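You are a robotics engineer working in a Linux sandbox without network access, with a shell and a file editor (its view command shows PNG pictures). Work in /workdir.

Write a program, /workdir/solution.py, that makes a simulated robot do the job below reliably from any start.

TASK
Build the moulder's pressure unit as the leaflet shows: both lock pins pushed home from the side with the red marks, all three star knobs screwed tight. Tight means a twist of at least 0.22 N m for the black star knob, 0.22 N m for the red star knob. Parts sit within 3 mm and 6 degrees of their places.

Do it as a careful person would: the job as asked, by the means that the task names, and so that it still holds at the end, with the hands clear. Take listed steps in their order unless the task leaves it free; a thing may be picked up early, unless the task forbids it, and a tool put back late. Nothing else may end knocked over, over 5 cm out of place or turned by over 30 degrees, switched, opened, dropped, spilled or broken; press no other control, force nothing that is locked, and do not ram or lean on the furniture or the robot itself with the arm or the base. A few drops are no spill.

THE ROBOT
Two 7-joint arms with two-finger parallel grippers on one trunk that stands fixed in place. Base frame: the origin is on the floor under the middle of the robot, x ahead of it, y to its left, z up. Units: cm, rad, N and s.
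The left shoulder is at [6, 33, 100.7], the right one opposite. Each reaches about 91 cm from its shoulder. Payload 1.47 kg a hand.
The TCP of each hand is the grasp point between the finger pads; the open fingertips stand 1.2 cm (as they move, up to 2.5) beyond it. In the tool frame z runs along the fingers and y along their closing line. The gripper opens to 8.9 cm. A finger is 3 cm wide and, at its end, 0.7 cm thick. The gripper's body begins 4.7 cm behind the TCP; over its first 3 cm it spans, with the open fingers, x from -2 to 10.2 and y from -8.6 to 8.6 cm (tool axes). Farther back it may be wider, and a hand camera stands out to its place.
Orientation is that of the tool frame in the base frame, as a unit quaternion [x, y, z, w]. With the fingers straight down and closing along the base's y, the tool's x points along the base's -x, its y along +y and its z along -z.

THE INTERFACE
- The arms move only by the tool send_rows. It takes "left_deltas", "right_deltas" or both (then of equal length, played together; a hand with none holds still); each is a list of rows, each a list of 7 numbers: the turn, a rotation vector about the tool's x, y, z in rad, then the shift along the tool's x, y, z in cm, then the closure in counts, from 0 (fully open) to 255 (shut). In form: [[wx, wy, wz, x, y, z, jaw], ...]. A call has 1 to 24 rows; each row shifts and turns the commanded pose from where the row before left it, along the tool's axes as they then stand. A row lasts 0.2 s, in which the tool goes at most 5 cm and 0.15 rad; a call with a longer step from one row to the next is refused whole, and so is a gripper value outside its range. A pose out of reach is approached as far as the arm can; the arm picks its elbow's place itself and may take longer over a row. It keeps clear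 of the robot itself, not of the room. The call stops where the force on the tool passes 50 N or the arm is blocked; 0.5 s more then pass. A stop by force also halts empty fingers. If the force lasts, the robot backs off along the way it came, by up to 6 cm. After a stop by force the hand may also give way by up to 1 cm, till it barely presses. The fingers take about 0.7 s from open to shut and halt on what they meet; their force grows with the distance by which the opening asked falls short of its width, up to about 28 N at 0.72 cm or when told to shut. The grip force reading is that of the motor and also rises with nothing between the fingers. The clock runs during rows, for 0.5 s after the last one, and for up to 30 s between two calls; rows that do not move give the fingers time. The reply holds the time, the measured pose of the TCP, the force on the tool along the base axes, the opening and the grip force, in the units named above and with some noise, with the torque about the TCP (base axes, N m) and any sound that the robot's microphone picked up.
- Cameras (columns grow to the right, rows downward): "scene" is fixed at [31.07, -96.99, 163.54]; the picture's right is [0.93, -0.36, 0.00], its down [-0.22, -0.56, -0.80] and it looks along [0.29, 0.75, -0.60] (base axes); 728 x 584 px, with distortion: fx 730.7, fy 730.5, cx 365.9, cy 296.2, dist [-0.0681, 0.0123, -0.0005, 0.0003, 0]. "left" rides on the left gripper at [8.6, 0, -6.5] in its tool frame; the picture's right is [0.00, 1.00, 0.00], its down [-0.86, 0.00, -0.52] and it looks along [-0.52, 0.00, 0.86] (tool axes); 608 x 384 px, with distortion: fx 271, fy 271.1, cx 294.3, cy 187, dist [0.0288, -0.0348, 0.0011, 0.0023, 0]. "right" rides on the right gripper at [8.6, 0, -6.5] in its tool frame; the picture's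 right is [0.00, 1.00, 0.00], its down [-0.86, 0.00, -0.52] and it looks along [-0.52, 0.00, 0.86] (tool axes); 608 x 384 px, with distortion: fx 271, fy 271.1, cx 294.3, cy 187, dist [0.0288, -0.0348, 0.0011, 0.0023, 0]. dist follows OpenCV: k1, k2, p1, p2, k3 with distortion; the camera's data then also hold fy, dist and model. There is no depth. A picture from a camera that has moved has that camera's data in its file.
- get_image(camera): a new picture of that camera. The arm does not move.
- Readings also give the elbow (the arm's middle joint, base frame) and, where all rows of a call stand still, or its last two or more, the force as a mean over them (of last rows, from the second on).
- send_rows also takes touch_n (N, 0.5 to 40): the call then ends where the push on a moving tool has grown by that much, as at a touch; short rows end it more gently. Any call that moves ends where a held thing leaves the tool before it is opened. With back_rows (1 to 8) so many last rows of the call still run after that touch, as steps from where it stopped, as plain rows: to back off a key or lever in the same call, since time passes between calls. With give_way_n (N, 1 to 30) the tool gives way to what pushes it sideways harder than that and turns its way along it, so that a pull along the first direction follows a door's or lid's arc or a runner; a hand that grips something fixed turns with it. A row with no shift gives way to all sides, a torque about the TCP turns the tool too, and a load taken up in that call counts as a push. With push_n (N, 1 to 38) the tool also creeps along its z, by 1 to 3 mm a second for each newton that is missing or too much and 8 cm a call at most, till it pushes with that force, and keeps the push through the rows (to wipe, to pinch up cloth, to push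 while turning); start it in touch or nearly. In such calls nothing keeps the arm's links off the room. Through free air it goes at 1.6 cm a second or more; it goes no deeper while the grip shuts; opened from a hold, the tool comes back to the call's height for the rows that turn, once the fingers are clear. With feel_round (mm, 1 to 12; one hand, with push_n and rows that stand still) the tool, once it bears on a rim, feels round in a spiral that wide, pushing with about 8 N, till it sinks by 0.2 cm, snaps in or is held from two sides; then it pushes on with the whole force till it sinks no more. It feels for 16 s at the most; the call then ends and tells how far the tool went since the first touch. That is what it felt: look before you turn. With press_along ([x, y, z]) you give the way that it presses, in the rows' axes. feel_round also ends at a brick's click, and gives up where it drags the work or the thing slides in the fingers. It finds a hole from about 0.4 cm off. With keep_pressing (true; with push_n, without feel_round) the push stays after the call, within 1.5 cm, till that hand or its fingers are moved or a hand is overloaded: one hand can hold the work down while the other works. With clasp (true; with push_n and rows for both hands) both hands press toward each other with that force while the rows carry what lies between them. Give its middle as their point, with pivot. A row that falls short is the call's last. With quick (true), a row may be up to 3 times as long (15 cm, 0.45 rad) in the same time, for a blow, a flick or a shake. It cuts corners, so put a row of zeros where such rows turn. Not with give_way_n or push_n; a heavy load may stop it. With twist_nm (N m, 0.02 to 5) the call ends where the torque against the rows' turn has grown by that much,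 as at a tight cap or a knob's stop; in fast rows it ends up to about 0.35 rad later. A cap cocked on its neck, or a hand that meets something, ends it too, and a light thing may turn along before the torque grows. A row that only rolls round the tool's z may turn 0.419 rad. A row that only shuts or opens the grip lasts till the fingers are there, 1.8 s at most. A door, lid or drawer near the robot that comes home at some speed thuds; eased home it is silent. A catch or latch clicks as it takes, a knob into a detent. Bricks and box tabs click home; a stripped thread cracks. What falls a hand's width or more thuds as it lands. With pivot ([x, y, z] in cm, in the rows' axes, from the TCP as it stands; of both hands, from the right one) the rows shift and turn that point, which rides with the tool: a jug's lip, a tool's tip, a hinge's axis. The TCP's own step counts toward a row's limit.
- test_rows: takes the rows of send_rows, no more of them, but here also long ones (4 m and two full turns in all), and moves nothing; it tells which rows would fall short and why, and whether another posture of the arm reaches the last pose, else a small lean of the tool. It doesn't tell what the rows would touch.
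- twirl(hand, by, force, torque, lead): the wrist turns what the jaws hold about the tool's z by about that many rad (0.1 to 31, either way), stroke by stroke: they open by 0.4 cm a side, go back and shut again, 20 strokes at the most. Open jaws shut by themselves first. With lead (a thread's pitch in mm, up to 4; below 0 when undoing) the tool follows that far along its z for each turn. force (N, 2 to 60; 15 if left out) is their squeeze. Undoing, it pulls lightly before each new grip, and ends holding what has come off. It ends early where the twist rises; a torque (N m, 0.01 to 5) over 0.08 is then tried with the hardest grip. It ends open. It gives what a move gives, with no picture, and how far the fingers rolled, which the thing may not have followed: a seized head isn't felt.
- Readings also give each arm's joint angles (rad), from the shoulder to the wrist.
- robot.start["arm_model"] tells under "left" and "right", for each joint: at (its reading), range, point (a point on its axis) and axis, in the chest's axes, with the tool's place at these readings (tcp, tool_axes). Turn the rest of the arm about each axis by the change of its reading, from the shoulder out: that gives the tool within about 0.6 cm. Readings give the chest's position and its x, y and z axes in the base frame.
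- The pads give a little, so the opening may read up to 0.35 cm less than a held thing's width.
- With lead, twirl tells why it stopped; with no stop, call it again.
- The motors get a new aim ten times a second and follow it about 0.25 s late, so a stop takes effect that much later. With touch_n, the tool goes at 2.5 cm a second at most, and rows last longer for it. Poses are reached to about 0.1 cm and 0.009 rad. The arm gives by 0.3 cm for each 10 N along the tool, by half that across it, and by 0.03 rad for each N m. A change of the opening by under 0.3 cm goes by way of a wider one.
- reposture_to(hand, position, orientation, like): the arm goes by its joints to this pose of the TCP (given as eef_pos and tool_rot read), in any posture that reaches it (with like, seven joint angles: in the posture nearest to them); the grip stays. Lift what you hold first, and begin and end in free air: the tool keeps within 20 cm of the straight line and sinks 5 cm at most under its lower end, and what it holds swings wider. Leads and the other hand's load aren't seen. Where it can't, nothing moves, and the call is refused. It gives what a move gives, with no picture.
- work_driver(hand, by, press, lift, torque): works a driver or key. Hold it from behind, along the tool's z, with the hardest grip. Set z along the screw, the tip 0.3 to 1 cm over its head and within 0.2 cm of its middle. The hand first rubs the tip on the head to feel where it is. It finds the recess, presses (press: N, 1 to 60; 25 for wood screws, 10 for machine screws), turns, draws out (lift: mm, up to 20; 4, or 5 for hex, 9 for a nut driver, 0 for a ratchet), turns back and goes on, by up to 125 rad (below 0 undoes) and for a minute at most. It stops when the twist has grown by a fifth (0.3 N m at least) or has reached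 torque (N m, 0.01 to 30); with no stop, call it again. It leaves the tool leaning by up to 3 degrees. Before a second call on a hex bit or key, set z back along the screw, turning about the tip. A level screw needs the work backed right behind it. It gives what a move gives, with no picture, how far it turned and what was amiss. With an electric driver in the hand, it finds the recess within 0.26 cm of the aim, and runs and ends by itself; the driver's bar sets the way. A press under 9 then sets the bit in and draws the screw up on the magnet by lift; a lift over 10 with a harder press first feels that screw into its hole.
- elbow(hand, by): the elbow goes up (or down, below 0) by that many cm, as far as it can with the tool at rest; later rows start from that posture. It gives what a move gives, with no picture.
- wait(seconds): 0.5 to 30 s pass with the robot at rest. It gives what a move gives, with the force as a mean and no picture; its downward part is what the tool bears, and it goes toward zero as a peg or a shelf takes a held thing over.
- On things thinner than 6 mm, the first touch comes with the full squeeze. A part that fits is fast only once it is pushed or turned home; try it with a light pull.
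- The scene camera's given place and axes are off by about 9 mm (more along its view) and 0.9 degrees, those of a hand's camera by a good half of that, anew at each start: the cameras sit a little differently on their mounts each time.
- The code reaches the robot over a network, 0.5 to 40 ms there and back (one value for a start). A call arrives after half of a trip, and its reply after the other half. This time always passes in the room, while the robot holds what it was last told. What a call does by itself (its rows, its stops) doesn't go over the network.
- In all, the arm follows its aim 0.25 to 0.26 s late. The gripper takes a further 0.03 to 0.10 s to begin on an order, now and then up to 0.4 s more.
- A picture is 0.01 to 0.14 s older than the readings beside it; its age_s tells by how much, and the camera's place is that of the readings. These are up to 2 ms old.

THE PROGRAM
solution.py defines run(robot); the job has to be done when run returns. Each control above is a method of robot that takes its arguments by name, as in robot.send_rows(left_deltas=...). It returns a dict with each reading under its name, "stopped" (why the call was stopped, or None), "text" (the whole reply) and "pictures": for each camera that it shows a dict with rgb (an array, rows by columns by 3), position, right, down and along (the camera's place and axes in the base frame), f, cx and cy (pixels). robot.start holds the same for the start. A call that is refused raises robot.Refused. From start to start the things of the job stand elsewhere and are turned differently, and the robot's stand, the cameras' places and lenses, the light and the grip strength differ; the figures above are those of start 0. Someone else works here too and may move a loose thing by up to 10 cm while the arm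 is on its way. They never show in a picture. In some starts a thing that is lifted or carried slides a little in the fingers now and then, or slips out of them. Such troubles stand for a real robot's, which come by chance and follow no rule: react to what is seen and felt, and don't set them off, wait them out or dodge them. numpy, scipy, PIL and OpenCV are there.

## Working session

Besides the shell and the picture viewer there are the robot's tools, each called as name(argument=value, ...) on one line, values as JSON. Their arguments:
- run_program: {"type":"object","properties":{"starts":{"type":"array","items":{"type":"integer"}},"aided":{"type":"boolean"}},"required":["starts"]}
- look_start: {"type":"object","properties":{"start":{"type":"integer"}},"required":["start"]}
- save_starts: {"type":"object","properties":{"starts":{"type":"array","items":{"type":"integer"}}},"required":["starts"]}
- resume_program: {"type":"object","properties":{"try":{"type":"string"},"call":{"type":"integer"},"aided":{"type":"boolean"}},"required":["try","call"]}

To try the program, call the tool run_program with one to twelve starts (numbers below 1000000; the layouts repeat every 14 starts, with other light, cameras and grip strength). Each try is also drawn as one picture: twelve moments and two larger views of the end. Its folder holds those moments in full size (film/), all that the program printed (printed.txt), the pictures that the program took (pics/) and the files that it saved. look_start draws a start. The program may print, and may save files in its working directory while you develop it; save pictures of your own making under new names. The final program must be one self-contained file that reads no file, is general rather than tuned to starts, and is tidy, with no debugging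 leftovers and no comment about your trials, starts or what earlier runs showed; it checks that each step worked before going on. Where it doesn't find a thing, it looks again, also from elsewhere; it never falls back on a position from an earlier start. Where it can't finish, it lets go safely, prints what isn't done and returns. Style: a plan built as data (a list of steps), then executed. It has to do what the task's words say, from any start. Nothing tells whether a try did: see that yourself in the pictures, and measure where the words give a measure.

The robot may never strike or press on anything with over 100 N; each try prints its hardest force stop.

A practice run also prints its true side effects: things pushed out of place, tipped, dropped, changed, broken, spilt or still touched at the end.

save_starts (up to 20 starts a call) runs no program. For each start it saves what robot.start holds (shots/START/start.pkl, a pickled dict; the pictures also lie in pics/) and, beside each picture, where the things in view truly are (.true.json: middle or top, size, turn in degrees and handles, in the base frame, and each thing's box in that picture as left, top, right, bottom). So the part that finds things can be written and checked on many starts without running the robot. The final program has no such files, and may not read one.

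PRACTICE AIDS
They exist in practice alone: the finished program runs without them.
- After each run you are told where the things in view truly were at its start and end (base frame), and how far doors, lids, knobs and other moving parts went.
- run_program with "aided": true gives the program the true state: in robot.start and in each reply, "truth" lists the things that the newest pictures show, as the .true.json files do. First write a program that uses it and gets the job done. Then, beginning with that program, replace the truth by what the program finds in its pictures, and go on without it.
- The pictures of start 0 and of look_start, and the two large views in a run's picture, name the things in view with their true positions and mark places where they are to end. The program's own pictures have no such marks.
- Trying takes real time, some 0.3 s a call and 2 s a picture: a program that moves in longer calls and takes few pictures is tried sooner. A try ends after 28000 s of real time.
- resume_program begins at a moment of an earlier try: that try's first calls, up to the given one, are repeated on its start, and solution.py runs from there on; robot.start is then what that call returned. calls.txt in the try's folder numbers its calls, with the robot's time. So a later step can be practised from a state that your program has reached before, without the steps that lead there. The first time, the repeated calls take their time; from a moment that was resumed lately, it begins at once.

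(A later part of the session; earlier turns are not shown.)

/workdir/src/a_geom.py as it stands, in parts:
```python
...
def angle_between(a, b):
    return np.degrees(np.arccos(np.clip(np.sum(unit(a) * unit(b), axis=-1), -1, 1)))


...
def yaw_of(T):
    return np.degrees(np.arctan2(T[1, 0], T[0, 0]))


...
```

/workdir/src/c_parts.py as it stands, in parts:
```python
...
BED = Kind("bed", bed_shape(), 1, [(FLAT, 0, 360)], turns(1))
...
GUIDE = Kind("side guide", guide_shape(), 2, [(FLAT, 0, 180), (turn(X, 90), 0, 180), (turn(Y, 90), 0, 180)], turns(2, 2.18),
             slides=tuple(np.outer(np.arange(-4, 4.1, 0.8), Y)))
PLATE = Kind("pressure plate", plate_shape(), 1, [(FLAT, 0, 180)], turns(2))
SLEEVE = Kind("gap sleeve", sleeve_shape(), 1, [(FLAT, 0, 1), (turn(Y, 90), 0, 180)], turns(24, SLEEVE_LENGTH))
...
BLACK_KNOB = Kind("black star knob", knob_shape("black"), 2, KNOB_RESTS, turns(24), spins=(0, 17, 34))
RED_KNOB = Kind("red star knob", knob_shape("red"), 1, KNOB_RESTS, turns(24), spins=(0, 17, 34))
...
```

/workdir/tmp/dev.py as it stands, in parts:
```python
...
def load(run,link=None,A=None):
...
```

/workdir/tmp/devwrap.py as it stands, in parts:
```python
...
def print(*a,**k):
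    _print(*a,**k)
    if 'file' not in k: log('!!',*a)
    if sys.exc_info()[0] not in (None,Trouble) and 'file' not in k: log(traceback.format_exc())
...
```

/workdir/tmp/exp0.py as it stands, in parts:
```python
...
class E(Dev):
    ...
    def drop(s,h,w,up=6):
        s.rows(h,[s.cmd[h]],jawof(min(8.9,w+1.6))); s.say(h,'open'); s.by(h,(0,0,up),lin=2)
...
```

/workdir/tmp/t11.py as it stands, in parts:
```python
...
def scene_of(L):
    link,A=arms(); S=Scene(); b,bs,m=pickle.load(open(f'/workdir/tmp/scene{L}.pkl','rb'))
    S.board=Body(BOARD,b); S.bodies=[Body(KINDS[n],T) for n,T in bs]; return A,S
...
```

```bash
cd /workdir; ls runs/021_start201 runs/020_start100; cat runs/021_start201/printed.txt; wc -l runs/021_start201/calls.txt; head -5 runs/021_start201/calls.txt; cat tmp/dry.py
```

```text
runs/020_start100:
calls.txt
film.png
log.txt
pics.pkl
printed.txt
solution.py
states.pkl

runs/021_start201:
calls.txt
film.png
printed.txt
solution.py
stand upright 2: the left arm did not get through: stopped (left hand): the held thing left the tool; the commanded pose is now the measured one
The upright has left the fingers.
stand upright 2: there is no way to take the upright
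stand upright 2: there is no way to take the upright
stand upright 2: there is no way to take the upright
stand upright 2: there is no way to take the upright
Not done: stand upright 2; push in lock pin 1; push in lock pin 2; put on side guide 1; put on side guide 2; lay in the pressure plate; put on the gap sleeve; put on the bridge bar; put on washer 1; put on washer 2; screw on black star knob 1; screw on black star knob 2; screw on the red star knob; check lock pin 1; check lock pin 2
164 runs/021_start201/calls.txt
1 3.2 s reposture_to
2 6.5 s reposture_to
3 7.5 s wait
4 7.5 s get_image
5 10.2 s reposture_to
# kinematic dry run of the whole job: ideal robot, ideal sight
exec(open('/workdir/tmp/drop.py').read().split("if __name__=='__main__':\n    out")[0])
class Dry:
    start=START0
    class Refused(Exception): pass
    def __init__(s): s.T={}; s.q={}; s.t=0; s.trail=[]; s.grab=0; s.worst=(9,None); s.notes=[]
    def bind(s,job):
        s.job=job; s.A={a.side:a for a in job.arms}
        for a in job.arms: s.T[a.side]=a.tool; s.q[a.side]=a.joints
    def reply(s,side,**k):
        T=s.T[side]; return {f'{side}_eef_pos':T[:3,3],f'{side}_tool_rot':Rotation.from_matrix(T[:3,:3]).as_quat(),f'{side}_joint angles':s.q[side],'stopped':None,**k}
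    def passed(s,arm,Ts,secs,what):
        for a,b in zip(Ts,Ts[1:]):
            dt=secs/(len(Ts)-1); s.t+=dt
            if arm.held: s.trail.append((s.step,arm.held.kind.name,what,s.t,dt,b@arm.held.local,(b-a)[:3,3]/dt))
        if what=='swing':
            r=s.job.planner.room(np.array(Ts),arm.opening,load=arm.held)
            if r<s.worst[0]: s.worst=(round(float(r),2),s.step)
    def send_rows(s,left_deltas=None,right_deltas=None,touch_n=None,**k):
        side='left' if left_deltas else 'right'; rows=left_deltas or right_deltas; arm=s.A[side]; Ts=[s.T[side]]
        for r in rows: Ts.append(Ts[-1]@nudge(np.array(r[:6])))
        for T in Ts[1::3]+Ts[-1:]: q,ok=arm.solve(T,s.q[side]); s.q[side]=q[0]
        if not ok[0] and gap(arm.forward(q)[0][0],Ts[-1])[0]>.3: s.notes.append(f'short{s.step}:{gap(arm.forward(q)[0][0],Ts[-1])[0]:.1f}')
        s.passed(arm,Ts,.5+max(.2*len(rows),gap(Ts[0],Ts[-1])[0]/2.5 if touch_n else 0),'rows'); s.T[side]=Ts[-1]
        o=float(np.interp(-rows[-1][6],[-255,-240,-220,-180,-120,-60,0],[0,.57,1.18,2.61,4.67,6.78,8.9]))
        return s.reply(side,**{f'{side}_opening':(arm.held_width if arm.held else s.grab) if rows[-1][6]==255 else o})
    def reposture_to(s,hand,position,orientation,like):
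        arm=s.A[hand]; T=pose(position,Rotation.from_quat(orientation).as_matrix()); q=arm.solve(T,np.array(like))[0][0]
        s.passed(arm,list(arm.forward(np.linspace(s.q[hand],q,6 if arm.held else 20))[0]),.8+np.abs(q-s.q[hand]).max(),'swing'); s.T[hand]=T; s.q[hand]=q
        return s.reply(hand)
    def wait(s,seconds):
        for a in s.job.arms:
            if a.held: s.passed(a,[a.tool,a.tool],seconds,'wait')
        return {'stopped':None}
class NoView:
    def against(s,o): return s
def _look(a): a.link.call('wait',seconds=.8); return NoView()
Arm.look=_look
Scene.track_unit=Scene.track_held=Scene.track_placed=lambda *a,**k:1.0
Job.refind=lambda *a:None
Job.tighten=lambda *a:True
Job.run_down=lambda *a:None
def _wrap(name,f):
    g=getattr(Job,name); setattr(Job,name,lambda j,*a,**k:f(g,j,*a,**k))
def _pick(g,j,c):
    R=j.arms[0].link.robot; R.grab=c.grips.width; R.notes+=[f'{R.step}:{c.arm.side[0]}{c.cost:.1f}']*int(c.cost>6)
    try: return g(j,c)
    finally: R.grab=0
_wrap('pick',_pick)
def _push(g,j,seat,push): g(j,seat,push); return 0.0
_wrap('push_pin',_push)
def _slide(g,j,c):
    R=j.arms[0].link.robot; part=c.part; T0=part.local; g(j,c); j.last_seen.clear(); j.scene.bodies.append(part); R.notes.append(f'slide{R.step}')
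    if c.grips.width<.2: part.local=T0; T=settle(j.scene,part,T0,pusher=(finger_shape(0),[T0@c.grip,c.goal]),secs=.7)
    else: T=settle(j.scene,part,moved(c.goal@inverse(c.grip),.2*Z),secs=.7)
    part.local=part.kind.righted(T[None])[0]
_wrap('drag',_slide); _wrap('shove',_slide)
def _deliver(g,j,arm,seat,goal):
    if seat.host is BOARD: R=j.arms[0].link.robot; R.notes.append(f'via{R.step}')
    return g(j,arm,seat,goal)
_wrap('deliver',_deliver)
def dry(S,each=None):
    R=Dry(); j=Job(R); R.bind(j); j.scene=j.planner.scene=S; R.step=0
    for a in j.arms: a.set_opening(FULL_OPENING); j.park(a)
    for n,st in enumerate(PLAN[1:],1):
        R.step=n
        if each: each(n,S)
        try:
            if st.action.__name__=='lock' and n>15 and not j.planner.push(j.arms,j.seated[st.arguments[0]],st.arguments[0]): R.notes.append(f'nopush{n}')
            st.action(j,*st.arguments)
        except Trouble as t: R.notes.append(f'FAIL {st.name}: {t}'); break
    else: j.withdraw()
    return R
def made_up(seed):
    Q=np.random.default_rng(seed); A,S=scene_of(int(Q.integers(14))); y0=S.board.local[1,3]; bed=S.one(BED)
    loose=[b for b in S.bodies if b.kind in (PLATE,GUIDE,SLEEVE,BLACK_KNOB,RED_KNOB)]; S.bodies=[b for b in S.bodies if b not in loose and b is not bed]
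    def free(b,m):
        p=apply(b.local,b.kind.skin); p=p[::max(1,len(p)//400)]
        things=[apply(o.local,o.kind.skin) for o in S.bodies]+[apply(S.board.local,BOARD.skin[BOARD.skin[:,2]>0.1])]
        return KDTree(np.vstack(things)[:,:2]).query(p[:,:2])[0].min()>m and p[:,0].min()>50 and S.behind_board(p+3*X).max()==0
    while True:
        bed.local=shift(Q.uniform(58,71),y0+Q.uniform(-5,5),75)@turn(Z,Q.uniform(0,360))
        if free(bed,.8) and apply(bed.local,BED.skin)[:,0].min()>50.5: break
    S.bodies.append(bed)
    for b in loose:
        k=b.kind; left=k in (PLATE,GUIDE)
        while True:
            xy=(Q.uniform(53,80),y0+Q.uniform(15,50)) if left else (Q.uniform(51,80) if Q.random()<.8 else Q.uniform(80,92),y0+(Q.uniform(-48,-15) if Q.random()<.85 else Q.uniform(-15,12)))
            rest=k.rests[0] if left or Q.random()<.8 else k.rests[Q.integers(len(k.rests))]
            b.local=shift(*xy,75.05)@turn(Z,Q.uniform(0,360))@k.lying(rest)
            if not free(b,1.5): continue
            if not left and S.ground(np.array([xy]))[0]<75: b.local=moved(b.local,-Z)
            b.local=k.righted(settle(S,b,b.local,secs=.8)[None])[0]
            if b.local[2,3]>73 and free(b,1): break
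        S.bodies.append(b)
    return S
if __name__=='__main__':
    for key in eval(sys.argv[1]):
        t0=time.time(); S=scene_of(key)[1] if key<14 else made_up(key); B=S.one(BED).local; R=dry(S)
        print(key,f'bed({B[0,3]:.0f},{B[1,3]:.0f},{yaw_of(B):.0f})',R.worst,' '.join(R.notes),'%.0fs'%(time.time()-t0),flush=True)
```

```bash
cd /workdir; cat tmp/drop.py; cat tmp/ed.py; cat src/c_parts.py
```

```text
# own little drop simulation from the measured shapes, for offline planner tests
exec(open('/workdir/tmp/t11.py').read().split('def cdesc')[0])
import mujoco
def geoms(shape,extra=''):
    o=''
    for c,h,r in zip(shape.centres/100,shape.halves/100,shape.round):
        o+=f'<geom type="cylinder" size="{h[0]} {h[2]}" pos="{c[0]} {c[1]} {c[2]}" {extra}/>' if r else f'<geom type="box" size="{h[0]} {h[1]} {h[2]}" pos="{c[0]} {c[1]} {c[2]}" {extra}/>'
    return o
def at_(T):
    q=Rotation.from_matrix(T[:3,:3]).as_quat(); p=T[:3,3]/100
    return f'pos="{p[0]} {p[1]} {p[2]}" quat="{q[3]} {q[0]} {q[1]} {q[2]}"'
def settle(S,part,T,v=np.zeros(6),pusher=None,secs=1.6):
    st=''.join(f'<body {at_(b.pose_in())}>{geoms(b.kind.shape)}</body>' for b in [S.board,*S.bodies] if b is not part)
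    pu='' if pusher is None else f'<body mocap="true" {at_(pusher[1][0])}>{geoms(pusher[0])}</body>'
    m=mujoco.MjModel.from_xml_string(f'''<mujoco><option timestep="0.001" cone="elliptic"/><default><geom friction="0.6 0.002 0.0002" condim="6" solref="0.004 0.7" density="2000"/></default>
    <worldbody><geom type="box" size=".4 .65 .05" pos=".905 {S.board.local[1,3]/100} .69"/>{st}<body {at_(T)}><freejoint/>{geoms(part.kind.shape)}</body>{pu}</worldbody></mujoco>''')
    d=mujoco.MjData(m); d.qvel[:]=v
    if pusher is not None:
        for a,b in zip(pusher[1],pusher[1][1:]):
            n=int(200*max(gap(a,b)[0],.5))
            for k in range(n):
                P=blend(a,b,(k+1)/n); d.mocap_pos[0]=P[:3,3]/100; d.mocap_quat[0]=np.roll(Rotation.from_matrix(P[:3,:3]).as_quat(),1); mujoco.mj_step(m,d)
        d.mocap_pos[0,2]=3
    mujoco.mj_step(m,d,int(secs*1000))
    return pose(d.qpos[:3]*100,Rotation.from_quat(np.roll(d.qpos[3:7],-1)).as_matrix())
def stage(L,upto):
    A,S=scene_of(L); seated={}
    for st in PLAN[2:upto]:
        seat=st.arguments[0]; p=S.loose(seat.kind)[0]; p.parent=S.one(seat.host); p.local=seat.drawn_out(-KNOB_THREAD*('knob' in seat.kind.name))
    return A,S,PLAN[upto].arguments[0]
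def dropped(L,upto,seed):
    A,S,seat=stage(L,upto); R=np.random.default_rng([L,upto,seed]); part=S.loose(seat.kind)[0]
    goal=part.kind.nearest_like(moved(S.locate(seat)[0],-(seat.depth-seat.short)*S.locate(seat)[1]),part.local)
    s=np.clip(R.uniform(-.25,1.4),0,1); T=moved(blend(part.local,goal,s),np.r_[R.normal(size=2)*(0.3+2*s*(1-s)),0])
    while S.distance(apply(T,part.kind.skin),part).min()<(2.8 if 0<s<1 else 0.5): T=moved(T,.5*Z)
    T=moved(T,R.uniform(0,6)*Z); way=unit((goal-part.local)[:3,3]*[1,1,0])
    part.local=settle(S,part,T,np.r_[way*R.uniform(0,.2)*(0<s<1),R.normal(size=3)*R.choice([1,4,8])]); return A,S,seat,part
if __name__=='__main__':
    out={}
    for upto in range(2,16):
        for L in range(14):
            for seed in range(3): A,S,seat,part=dropped(L,upto,seed); out[L,upto,seed]=part.local
        Ts=np.array([T for k,T in out.items() if k[1]==upto]); print(PLAN[upto].name,'off',(Ts[:,2,3]<70).sum(),'tilts',np.histogram(angle_between(Ts[:,:3,2],Z),[0,3,20,70,110,160,181])[0],'z',np.histogram(Ts[:,2,3],[70,75.2,77,79,82,99])[0],flush=True)
    pickle.dump(out,open('/workdir/tmp/drops.pkl','wb'))
def sub(f,a,b,n=1):
    p='/workdir/'+(f if '/' in f else 'src/'+f+'.py'); s=open(p).read()
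    assert s.count(a)>=1,(f,a[:60]); assert n==0 or s.count(a)==n,(f,a[:60],s.count(a)); open(p,'w').write(s.replace(a,b))
def between(f,a,z,b):
    """replace from a up to (not including) z"""
    p='/workdir/'+(f if '/' in f else 'src/'+f+'.py'); s=open(p).read(); i=s.index(a); k=s.index(z,i); open(p,'w').write(s[:i]+b+s[k:])

# ---------------------------------------------------------------- the parts (cm, origin under their middle)

TABLE_TOP, BOARD_TOP = 74.0, 75.0
SEATED = 0.28
BED_TOP, SOCKET_TOP, SOCKET_FACE, SOCKET_X, PIN_HEIGHT = 1.3, 4.0, 1.75, 10.0, 2.65
DOWEL_X, DOWEL_Y, DOWEL_TOP = 5.95, 4.5, 2.8
SHOULDER, UPRIGHT_TOP = 7.5, 10.5
PLATE_HEIGHT, BOSS_TOP, PLATE_TOP = 2.9, 3.55, 8.4
PIN_HEAD, PIN_LENGTH = 1.23, 5.4
SLEEVE_LENGTH, BAR_THICKNESS, WASHER_THICKNESS = 2.28, 1.0, 0.5
KNOB_HUB, KNOB_TOP, KNOB_LEAD_IN, KNOB_THREAD, PITCH = 1.35, 2.6, 0.75, 0.75, 0.125
UPRIGHT_STANDS, PIN_CRADLES, WASHER_PEGS = ((19, -10), (25.5, -10)), ((31.5, -8), (36.5, -8)), ((20, 11), (26.5, 11))


def board_shape():
    s = Shape(1.5).paint("blue").box((80, 33), -1, 0, trust=(0, 0, 1))
    for (x, y), side in itertools.product(UPRIGHT_STANDS, (-1, 1)):
        s.solid((0.45, 3.8), 0, 1.0, (x + 1.28 * side, y)).solid((3.0, 0.45), 0, 1.0, (x, y + 1.68 * side))
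    for spot in PIN_CRADLES:
        s.solid((1.3, 3.0), 0, 1.05, spot)
    for spot in WASHER_PEGS:
        s.solid((1.6, 1.6), 0, 0.7, spot, True).solid((0.6, 0.6), 0, 1.3, spot, True)
    for x in (-6.0, 6.0):
        s.solid((0.8, 4.0), 0, 1.0, (x, 12))
    return s


def pad_shape():
    return Shape(0.5).paint("beige").box((9.97, 15.05), 0, 1.48, trust=(0, 0, 1.5))


def bed_shape():
    s = pad_shape().paint("grey").solid((24, 14.97), 0, BED_TOP)
    for side in (-1, 1):
        corners = [(5 * side, -7.485), (12 * side, -7.485), (12 * side, 7.485), (5 * side, 7.485)]
        for a, b in zip(corners, corners[1:]):
            s.line((*a, BED_TOP), (*b, BED_TOP), 0.4)
        s.paint("red").box((3.42, 1.79), 1.0, 1.34, (9.52 * side, -6.14), (0, 0, 1.5))
        s.paint(None).box((2.69, 2 * SOCKET_FACE), BED_TOP, SOCKET_TOP, (SOCKET_X * side, 0), (0.3, 0.5, 0.5))
        for y in (-DOWEL_Y, DOWEL_Y):
            s.cylinder(0.68, BED_TOP, DOWEL_TOP, (DOWEL_X * side, y), (0, 0.5, 0))
    return s


def upright_shape():
    s = Shape().paint("slate").box((1.8, 2.6), 0, SHOULDER, trust=(0.3, 1, 1))
    hole, across = Shape().ring(0.66, -1.3).ring(0.66, 1.3), shift(z=PIN_HEIGHT - BED_TOP) @ turn(X, 90)
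    s.edge(apply(across, hole.edge_points), hole.edge_ways @ across[:3, :3].T, 0.8)
    return s.paint("steel").cylinder(0.8, SHOULDER, UPRIGHT_TOP, trust=(0, 0.7, 0.3))


def pin_shape():
    s = Shape(0.25).paint("orange").cylinder(1.4, 0, PIN_HEAD, trust=(1, 1, 1))
    return s.paint("steel").cylinder(0.56, PIN_HEAD, PIN_LENGTH - 0.1, trust=(0, 0.7, 0.3))


def guide_shape():
    s = Shape().paint("green").box((1.6, 13), 0, 2.18)
    for y, z in itertools.product((-DOWEL_Y, DOWEL_Y), (0, 2.18)):
        s.ring(0.82, z, (0, y))
    return s


def plate_shape():
    s = Shape().paint("white").box((13.6, 11), 0.66, 1.75, trust=(1, 1, 1)).box((10.3, 11), 0, 0.66, trust=(0.5, 0.5, 0))
    s.paint(None).cylinder(4.5, 1.7, 1.84, trust=(0, 0, 1)).cylinder(2.37, 1.75, BOSS_TOP, trust=(0, 0.7, 0.5))
    return s.cylinder(0.75, BOSS_TOP, PLATE_TOP, trust=(0, 0.7, 0.3))


def sleeve_shape():
    s = Shape(0.25).paint("brass").cylinder(1.8, 0, SLEEVE_LENGTH, trust=(0.8, 1, 0.8))
    return s.ring(0.84, 0, trust=0.5).ring(0.84, SLEEVE_LENGTH, trust=0.5)


def bar_shape():
    s = Shape(0.5).paint("silver").box((24, 3.23), 0, BAR_THICKNESS)
    for x, z in itertools.product((-SOCKET_X, 0, SOCKET_X), (0, BAR_THICKNESS)):
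        s.ring(0.88, z, (x, 0), 1.3)
    return s


def washer_shape():
    return Shape(0.25).paint("white").cylinder(2.6, 0, WASHER_THICKNESS).ring(0.87, 0).ring(0.87, WASHER_THICKNESS)


def knob_shape(colour):
    s = Shape(0.25).paint(colour).solid((3.4, 3.4), KNOB_HUB, KNOB_TOP, is_round=True)
    for lobe in range(7):
        s.cylinder(0.9, KNOB_HUB, KNOB_TOP, 1.69 * heading(lobe * 360 / 7)[:2], (0, 0.5, 0))
    s.ring(4.3, KNOB_TOP, lobes=7, depth=0.42).ring(4.3, KNOB_HUB, trust=0.6, lobes=7, depth=0.42)
    s.cylinder(2.0, 0, KNOB_HUB, trust=(0.7, 0.7, 0)).ring(1.3, 0, trust=1.5)
    return s.paint("steel").cylinder(1.6, KNOB_TOP - 0.1, 2.75, trust=(0, 0, 1.5))


@dataclass(eq=False)
class Kind:
    """A kind of thing.

    rests: the ways it can lie, the handiest first, as (tilt, lift above the ground, yaws till it looks alike).
    alike: the turns after which it serves the same. holders: its poses in the board's holders.
    spins, slides: turns about its axis and shifts to try when its edges are matched.
    leans: how it may be set down on an edge.
    """
    name: str
    shape: Shape
    count: int
    rests: list
    alike: np.ndarray
    holders: tuple = ()
    spins: tuple = (0,)
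    slides: tuple = ()
    leans: tuple = (0,)

    def __post_init__(self):
        self.colour = self.shape.colours[0]
        self.skin = self.shape.skin(0.6 if self.shape.radius < 20 else 4.0)
        self.round = len(self.alike) > 4

    def nearest_like(self, T, other):
        """Of the poses that serve as well as T, the one nearest to the other."""
        poses = T @ self.alike
        best = poses[np.einsum("nij,ij->n", poses[:, :3, :3], other[:3, :3]).argmax()]
        return frame(best[:3, 3], best[:3, 2], other[:3, 1]) if self.round else best

    def misfit(self, T, other):
        """How far apart (cm, degrees) two poses of it are in effect."""
        middle = pose(self.shape.middle * Z)
        return gap(self.nearest_like(T, other) @ middle, other @ middle)

    def righted(self, poses):
        """The poses, the right way up if the thing is the same on both sides."""
        over = (poses[:, 2, 2] < 0) & (len(self.shape.centres) == 1)
        return np.where(over[:, None, None], poses @ shift(z=self.shape.high[2]) @ OVER, poses)

    def lying(self, rest):
        """Its pose at rest on the ground, over the origin."""
        tilt, lift, _ = rest
        return moved(tilt, -apply(tilt, self.shape.centres[0]) * [1, 1, 0] + (lift - apply(tilt, self.skin)[:, 2].min()) * Z)


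def turns(count, over=None):
    """So many even turns about z; and as many upside down, for a thing of a given height."""
    upright = np.array([turn(Z, 360 * k / count) for k in range(count)])
    return upright if over is None else np.vstack([upright, upright @ shift(z=over) @ OVER])


FLAT, OVER = np.eye(4), turn(Y, 180)
KNOB_RESTS = [(FLAT, 0, 1), (turn(Y, 51), 0.15, 360), (turn(Y, 90), 0, 360), (OVER, 0, 1)]
BOARD = Kind("board", board_shape(), 1, [(FLAT, 0, 180)], turns(1))
PAD = Kind("pad", pad_shape(), 1, [(FLAT, 0, 180)], turns(2))
BED = Kind("bed", bed_shape(), 1, [(FLAT, 0, 360)], turns(1))
UPRIGHT = Kind("upright", upright_shape(), 2, [(FLAT, 0, 180), (turn(Y, 90), 0, 360), (turn(X, 90), 0, 360)], turns(2),
               tuple(shift(*spot) for spot in UPRIGHT_STANDS))
PIN = Kind("lock pin", pin_shape(), 2, [(turn(Y, 96), 0, 360), (FLAT, 0, 1)], turns(24),
           tuple(shift(x, y - 3.27, 1.3) @ turn(X, -90) for x, y in PIN_CRADLES))
GUIDE = Kind("side guide", guide_shape(), 2, [(FLAT, 0, 180), (turn(X, 90), 0, 180), (turn(Y, 90), 0, 180)], turns(2, 2.18),
             slides=tuple(np.outer(np.arange(-4, 4.1, 0.8), Y)))
PLATE = Kind("pressure plate", plate_shape(), 1, [(FLAT, 0, 180)], turns(2))
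SLEEVE = Kind("gap sleeve", sleeve_shape(), 1, [(FLAT, 0, 1), (turn(Y, 90), 0, 180)], turns(24, SLEEVE_LENGTH))
BAR = Kind("bridge bar", bar_shape(), 1, [(FLAT, 0, 180)], turns(2), (shift(0, 12, 1.0),),
           slides=tuple(np.outer(np.arange(-8, 8.1, 0.8), X)), leans=(0, 14, -14))
WASHER = Kind("washer", washer_shape(), 2, [(FLAT, 0, 1)], turns(24), tuple(shift(*spot, 0.7) for spot in WASHER_PEGS))
BLACK_KNOB = Kind("black star knob", knob_shape("black"), 2, KNOB_RESTS, turns(24), spins=(0, 17, 34))
RED_KNOB = Kind("red star knob", knob_shape("red"), 1, KNOB_RESTS, turns(24), spins=(0, 17, 34))
PARTS = (PLATE, BAR, GUIDE, UPRIGHT, PIN, RED_KNOB, BLACK_KNOB, WASHER, SLEEVE)


@dataclass(eq=False)
class Seat:
    """A place for a kind of part on a host. It goes in by depth along a way, and is let go so far short of home,
    leaning so many degrees about its x."""
    kind: Kind
    host: Kind
    home: np.ndarray
    depth: float
    short: float = 0.0
    way: np.ndarray = field(default_factory=lambda: -Z)
    lean: float = 0.0

    @property
    def let_go(self):
        rise = self.kind.shape.high[1] * abs(np.sin(np.radians(self.lean)))
        return moved(self.home @ turn(X, self.lean), -(self.short + rise) * self.way)

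    @property
    def stays(self):
        """How far out the part stays when it is let go: it drops home unless the way is level."""
        return 0.0 if self.way[2] else self.short

    def drawn_out(self, out):
        return moved(self.home, -out * self.way)

    def standing_out(self, T):
        """How far a part at pose T on the host stands out of the seat; None if it is not in line with it."""
        out = (self.home - self.kind.nearest_like(T, self.home))[:3, 3] @ self.way
        distance, angle = self.kind.misfit(T, self.drawn_out(out))
        return out if distance < SEATED and angle < max(5, 15 / self.kind.shape.radius) else None
```

```bash
cd /workdir; grep -n -i "left the tool" runs/0{16,17,18,19,20}*/log.txt | cut -c1-260; echo; grep -c . runs/020_start100/log.txt; grep -n -i -B6 -A3 "left the tool" runs/020_start100/log.txt | cut -c1-300
```

```text
runs/017_start30/log.txt:9:[62 117s]    stop: stopped in row 2 (left hand): the held thing left the tool; the commanded pose is now the measured one
runs/017_start30/log.txt:10:[62 117s] !! lay the bridge bar ready: the left hand was stopped: stopped in row 2 (left hand): the held thing left the tool; the commanded pose is now the measured one
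runs/018_start30/log.txt:31:[123 209s]    stop: stopped (right hand): the held thing left the tool; the commanded pose is now the measured one
runs/018_start30/log.txt:32:[123 209s] !! stand upright 2: the right arm did not get through: stopped (right hand): the held thing left the tool; the commanded pose is now the measured one
runs/018_start30/log.txt:33:[125 211s]    stop: stopped in row 1 (right hand): the held thing left the tool; the commanded pose is now the measured one
runs/018_start34/log.txt:20:[86 136s]    stop: stopped in row 1 (left hand): the held thing left the tool; the commanded pose is now the measured one
runs/018_start36/log.txt:132:[337 534s]    stop: stopped (right hand): the held thing left the tool; the commanded pose is now the measured one
runs/018_start36/log.txt:133:[337 534s] !! put on washer 1: the right arm did not get through: stopped (right hand): the held thing left the tool; the commanded pose is now the measured one
runs/019_start32/log.txt:166:[376 584s]    stop: stopped (left hand): the held thing left the tool; the commanded pose is now the measured one
runs/019_start32/log.txt:167:[376 584s] !! put on side guide 2: the left arm did not get through: stopped (left hand): the held thing left the tool; the commanded pose is now the measured one
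runs/019_start32/log.txt:219:[488 777s]    stop: stopped in row 2 (left hand): the held thing left the tool; the commanded pose is now the measured one
runs/019_start32/log.txt:220:[488 777s] !! put on the bridge bar: the left hand was stopped: stopped in row 2 (left hand): the held thing left the tool; the commanded pose is now the measured one
runs/019_start37/log.txt:104:[240 408s]    stop: stopped in row 12 (left hand): the held thing left the tool; the commanded pose is now the measured one
runs/020_start100/log.txt:103:[242 377s]    stop: stopped (left hand): the held thing left the tool; the commanded pose is now the measured one
runs/020_start100/log.txt:104:[242 377s] !! put on side guide 2: the left arm did not get through: stopped (left hand): the held thing left the tool; the commanded pose is now the measured one
runs/020_start100/log.txt:200:[427 651s]    stop: stopped (right hand): the held thing left the tool; the commanded pose is now the measured one
runs/020_start100/log.txt:201:[427 651s]    SOUND  [[1.0, 0.0, 0.0], [0.0, 1.0, 0.0], [0.0, 0.0, 1.0]] heard: thud stopped (right hand): the held thing left the tool; the
runs/020_start100/log.txt:202:[427 651s] !! put on washer 2: the right arm did not get through: stopped (right hand): the held thing left the tool; the commanded pose is now the measured one
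runs/020_start103/log.txt:113:[256 406s]    stop: stopped in row 6 (left hand): the held thing left the tool; the commanded pose is now the measured one
runs/020_start103/log.txt:261:[615 975s]    stop: stopped (right hand): the held thing left the tool; the commanded pose is now the measured one
runs/020_start103/log.txt:262:[615 975s]    SOUND  [[1.0, 0.0, 0.0], [0.0, 1.0, 0.0], [0.0, 0.0, 1.0]] heard: thud stopped (right hand): the held thing left the tool; the
runs/020_start103/log.txt:263:[615 975s] !! screw on black star knob 2: the right arm did not get through: stopped (right hand): the held thing left the tool; the commanded pose is now the measured one
runs/020_start105/log.txt:79:[194 321s]    stop: stopped in row 2 (left hand): the held thing left the tool; the commanded pose is now the measured one
runs/020_start105/log.txt:80:[194 321s] !! put on side guide 1: the left hand was stopped: stopped in row 2 (left hand): the held thing left the tool; the commanded pose is now the measured one
runs/020_start105/log.txt:93:[223 368s]    stop: stopped in row 9 (left hand): the held thing left the tool; the commanded pose is now the measured one

213
97-[230 361s]   inspect out 0.13
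98-[230 361s] == 7 put on side guide 2 real 795
99-[230 361s]  pick side guide left 1.0 at [76.84 35.05 74.97] (20,0 h82) (20,0 h48)
100-[236 368s]   search side guide #47 0.94 (array([76.8 , 35.07, 75.  ]), 'err[-0.   -0.02 -0.01] t0/0 y0.2')
101-[239 373s]    shut 1.63 before [-0.15  0.06 -0.12] after [-0.29  0.1   0.32 -0.15  0.06 -0.12] F [-0.3 -0.1 -0.8]
102-[239 373s]   picked 1.63
103:[242 377s]    stop: stopped (left hand): the held thing left the tool; the commanded pose is now the measured one
104:[242 377s] !! put on side guide 2: the left arm did not get through: stopped (left hand): the held thing left the tool; the commanded pose is now the measured one
105-[243 378s] !! The side guide has left the fingers.
106-[254 394s]   search side guide #50 0.85 (array([76.91, 34.23, 75.08]), 'err[0.01 0.03 0.07] t0/0 y0.1')
107-[254 394s]  pick side guide left 1.1 at [76.91 34.23 75.08] (20,-0 h82) (20,0 h48)
--
194-[420 643s]    shut 2.51 before [-0.13  0.01 -0.03] after [-0.38 -0.08  0.06 -0.1   0.02 -0.05] F [-0.7 -0.1  0.5]
195-[420 643s]   picked 2.51
196-[423 646s]    swing 8 cm 0.9 s
197-[424 648s]    swing 8 cm 1.1 s
198-[425 648s]    swing 8 cm 0.9 s
199-[426 650s]    swing 8 cm 1.0 s
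200:[427 651s]    stop: stopped (right hand): the held thing left the tool; the commanded pose is now the measured one
201:[427 651s]    SOUND  [[1.0, 0.0, 0.0], [0.0, 1.0, 0.0], [0.0, 0.0, 1.0]] heard: thud stopped (right hand): the held thing left the tool; the
202:[427 651s] !! put on washer 2: the right arm did not get through: stopped (right hand): the held thing left the tool; the commanded pose is now the measured one
203-[428 652s] !! The washer has left the fingers.
204-[429 654s]    SOUND  [[1.0, 0.0, 0.0], [0.0, 1.0, 0.0], [0.0, 0.0, 1.0]] heard: thud, thud
205-[439 669s]   search washer #79 0.39 (array([61.68,  3.23, 80.66]), 'err[-8.04  5.63 -4.27] t74/0')
```

View /workdir/runs/021_start201/film.png

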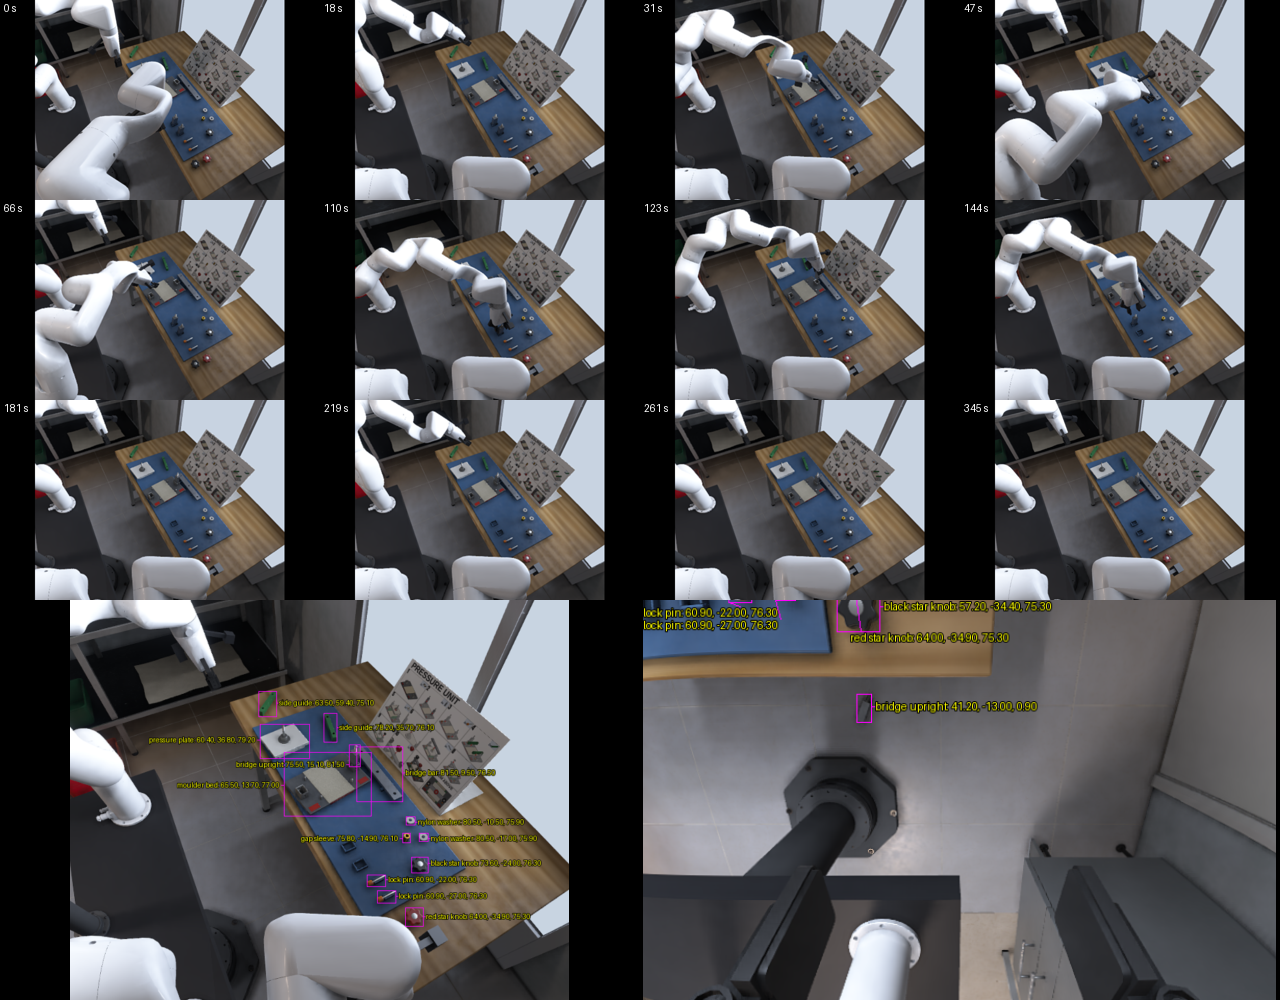

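```bash
cd /workdir; export OMP_NUM_THREADS=1 OPENBLAS_NUM_THREADS=1; cat > tmp/t50.py <<'E'
exec(open('/workdir/tmp/drop.py').read().split("if __name__=='__main__':\n    out")[0])
for L in range(14):
    A,S=scene_of(L); y0=S.board.local[1,3]
    print(L,'y0 %.1f'%y0,' | '.join(f"{b.kind.name.split()[-1 if 'knob' not in b.kind.name else 0]} {b.local[0,3]:.0f},{b.local[1,3]-y0:.0f}"+(f",h{yaw_of(b.local):.0f}" if b.kind in(BED,PLATE,GUIDE) else '')+(f" t{angle_between(b.local[:3,2],Z):.0f}" if angle_between(b.local[:3,2],Z)>4 else '') for b in sorted(S.bodies,key=lambda b:(b.kind is not BED,b.kind.name)) if b.kind in (BED,PLATE,GUIDE,SLEEVE,BLACK_KNOB,RED_KNOB)))
E
python tmp/t50.py; head -c 1500 tmp/t11.py; python - <<'E'
import json,glob
d=json.load(open(glob.glob('/workdir/shots/5/**/*scene*.true.json',recursive=True)[0]))
print(str(d)[:1500])
E
```

```text
0 y0 9.5 bed 66,-2,h83 | black 75,-46 | black 75,-24 | sleeve 55,-29 | plate 61,20,h-6 | red 91,-38 | guide 76,30,h-119 | guide 62,40,h-18
1 y0 4.5 bed 66,-0,h-90 | black 75,-33 | black 60,-45 | sleeve 83,-33 | plate 64,21,h90 | red 74,-20 | guide 77,20,h-170 | guide 63,47,h-119
2 y0 4.6 bed 65,2,h-65 | black 70,-48 | black 72,-40 t50 | sleeve 54,-42 | plate 60,43,h47 t6 | red 74,-32 | guide 77,31,h-9 | guide 61,27,h72
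3 y0 4.5 bed 67,3,h-180 | black 69,-11 | black 60,-11 | sleeve 50,-34 t90 | plate 68,22,h-163 | red 73,-25 | guide 67,32,h90 | guide 60,43,h-173 t6
4 y0 9.5 bed 58,-4,h-91 | black 69,-25 | black 74,-31 | sleeve 54,-34 | plate 62,22,h78 | red 70,-46 | guide 79,21,h85 | guide 62,38,h-70
5 y0 9.5 bed 66,4,h7 | black 57,-44 | black 74,-34 | sleeve 76,-24 | plate 60,27,h-175 | red 64,-44 | guide 78,26,h-14 | guide 63,50,h133
6 y0 14.7 bed 66,3,h-96 | black 54,-24 | black 53,-16 t51 | sleeve 85,-42 | plate 72,26,h90 | red 74,-46 | guide 53,11,h-2 | guide 58,33,h-80
7 y0 3.5 bed 65,-0,h-89 | black 70,-19 | black 92,-22 t180 | sleeve 69,-30 | plate 57,22,h83 | red 77,-36 | guide 75,24,h-147 | guide 75,47,h55
8 y0 9.0 bed 65,-0,h-90 | black 67,-38 | black 72,-30 | sleeve 66,-32 | plate 75,22,h76 | red 81,-45 t180 | guide 73,38,h152 | guide 61,43,h149 t6
9 y0 9.5 bed 66,-0,h-90 | black 66,-24 | black 90,-39 | sleeve 76,-27 | plate 64,21,h90 | red 68,-17 | guide 67,45,h-118 | guide 54,23,h-175
10 y0 14.6 bed 71,-4,h-91 | black 53,-39 | black 57,-8 | sleeve 85,-15 | plate 69,18,h103 | red 72,-40 t52 | guide 54,21,h-9 | guide 59,40,h30 t10
11 y0 9.6 bed 65,-1,h-179 | black 71,-19 | black 73,-30 | sleeve 55,-20 | plate 60,21,h-105 | red 60,-46 | guide 80,23,h-180 | guide 64,40,h12 t8
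12 y0 9.6 bed 70,0,h-91 | black 76,-27 | black 77,-46 | sleeve 57,-43 | plate 63,25,h-174 | red 91,-38 | guide 74,22,h-1 | guide 61,48,h-17
13 y0 4.5 bed 66,-0,h-90 | black 54,9 | black 66,-46 | sleeve 88,-38 | plate 60,24,h-179 | red 74,-32 | guide 67,32,h90 | guide 68,41,h-57 t12
exec(open('/workdir/tmp/dev.py').read())
KINDS={k.name:k for k in (*PARTS,BED)}
def scene_of(L):
    link,A=arms(); S=Scene(); b,bs,m=pickle.load(open(f'/workdir/tmp/scene{L}.pkl','rb'))
    S.board=Body(BOARD,b); S.bodies=[Body(KINDS[n],T) for n,T in bs]; return A,S
def desc(T,arm): return "(%.0f,%.0f h%.0f)"%(*np.degrees(np.arcsin(T[2,:2])),(yaw_of(T@turn(Z,90))+90-arm.bearing(T[:3,3])+180)%360-180)
def cdesc(c): 
    x=''
    if c.part.kind is BAR:
        g=np.argmin([min(np.abs(a@p-c.grip).max() for a in BAR.alike) for p in c.grips.poses]); x=str(list(itertools.product((0,-2,2,-4,4),range(-21,22,3),range(-50,51,10),(1.4,1.0,0.8,0.6,0.45)))[g])
    return f"{c.arm.side[0]}{c.cost:.1f}{desc(c.part.pose_in()@c.grip,c.arm)}{desc(c.goal,c.arm)}{x}"
SE=[Seat(UPRIGHT,BED,shift(x,0,BED_TOP),2.7) for x in(10,-10)]+[Seat(PIN,BED,shift(x,-SOCKET_FACE-PIN_HEAD,PIN_HEIGHT)@turn(X,-90),4.17,1.7,Y) for x in(10,-10)]
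SE+=[Seat(GUIDE,BED,shift(x,0,BED_TOP),1.5) for x in(DOWEL_X,-DOWEL_X)]+[Seat(PLATE,BED,shift(z=PLATE_HEIGHT),0.6),Seat(SLEEVE,PLATE,shift(z=BOSS_TOP),4.85),Seat(BAR,BED,shift(z=8.8),3.0)]
SE+=[Seat(WASHER,BAR,shift(x,0,1),2.0,0.5) for x in(10,-10)]+[Seat(BLACK_KNOB,BAR,shift(x,0,2.25),0.75) for x in(10,-10)]+[Seat(RED_KNOB,BAR,shift(z=1.75),0.75)]
if __name__=='__main__':
  for L in eval(sys.argv[1]):
    A,S=scene_of(L); P=Planner(S); AR=list(A.values()); o=f"L{L} "; t0=time.time(); pins=[]
    for seat in SE:
        for k in range(4):
            st=P.next_leg(AR,S.loos{'time_s': 0.0, 'things': [{'name': 'moulder bed', 'centre': [65.5, 13.7, 77.0], 'size': [24.0, 15.1, 4.0], 'yaw': 7.0, 'tilt': 0, 'foot_top_z': [75.0, 79.0], 'box': [323, 273, 431, 338]}, {'name': 'side guide', 'centre': [63.5, 59.4, 75.1], 'size': [1.6, 13.0, 2.2], 'yaw': -47.0, 'tilt': 0, 'foot_top_z': [74.0, 76.2], 'box': [232, 409, 291, 426]}, {'name': 'bridge upright', 'centre': [59.5, -9.5, 80.2], 'size': [1.8, 2.6, 10.5], 'yaw': -90.0, 'tilt': 0, 'foot_top_z': [75.0, 85.5], 'box': [442, 248, 452, 271]}, {'name': 'lock pin', 'centre': [60.9, -22.0, 76.3], 'size': [1.4, 1.4, 5.4], 'yaw': -90.0, 'tilt': 90, 'foot_top_z': [75.6, 77.0], 'box': [468, 243, 474, 248]}, {'name': 'nylon washer', 'centre': [80.5, -10.5, 75.9], 'size': [2.6, 2.6, 0.5], 'yaw': -90.0, 'tilt': 0, 'foot_top_z': [75.7, 76.2], 'box': [382, 236, 391, 242]}, {'name': 'side guide', 'centre': [78.2, 35.7, 76.1], 'size': [1.6, 13.0, 2.2], 'yaw': 166.0, 'tilt': 0, 'foot_top_z': [75.0, 77.2], 'box': [260, 314, 308, 345]}, {'name': 'bridge upright', 'centre': [59.5, -16.0, 80.2], 'size': [1.8, 2.6, 10.5], 'yaw': -90.0, 'tilt': 0, 'foot_top_z': [75.0, 85.5], 'box': [452, 246, 464, 259]}, {'name': 'lock pin', 'centre': [60.9, -27.0, 76.3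], 'size': [1.4, 1.4, 5.4], 'yaw': -90.0, 'tilt': 90, 'foot_top_z': [75.6, 77.0], 'box': [469, 232, 483, 240]}, {'name': 'nylon washer', 'centre': [80.5, -17.0, 75.9], 'size': [2.6, 2.6, 0.5], 'yaw': -90.0, 'tilt': 0, 'foot_top_z': [75.7, 76.2], 'box': [395, 226, 404, 232]}, {'na
```

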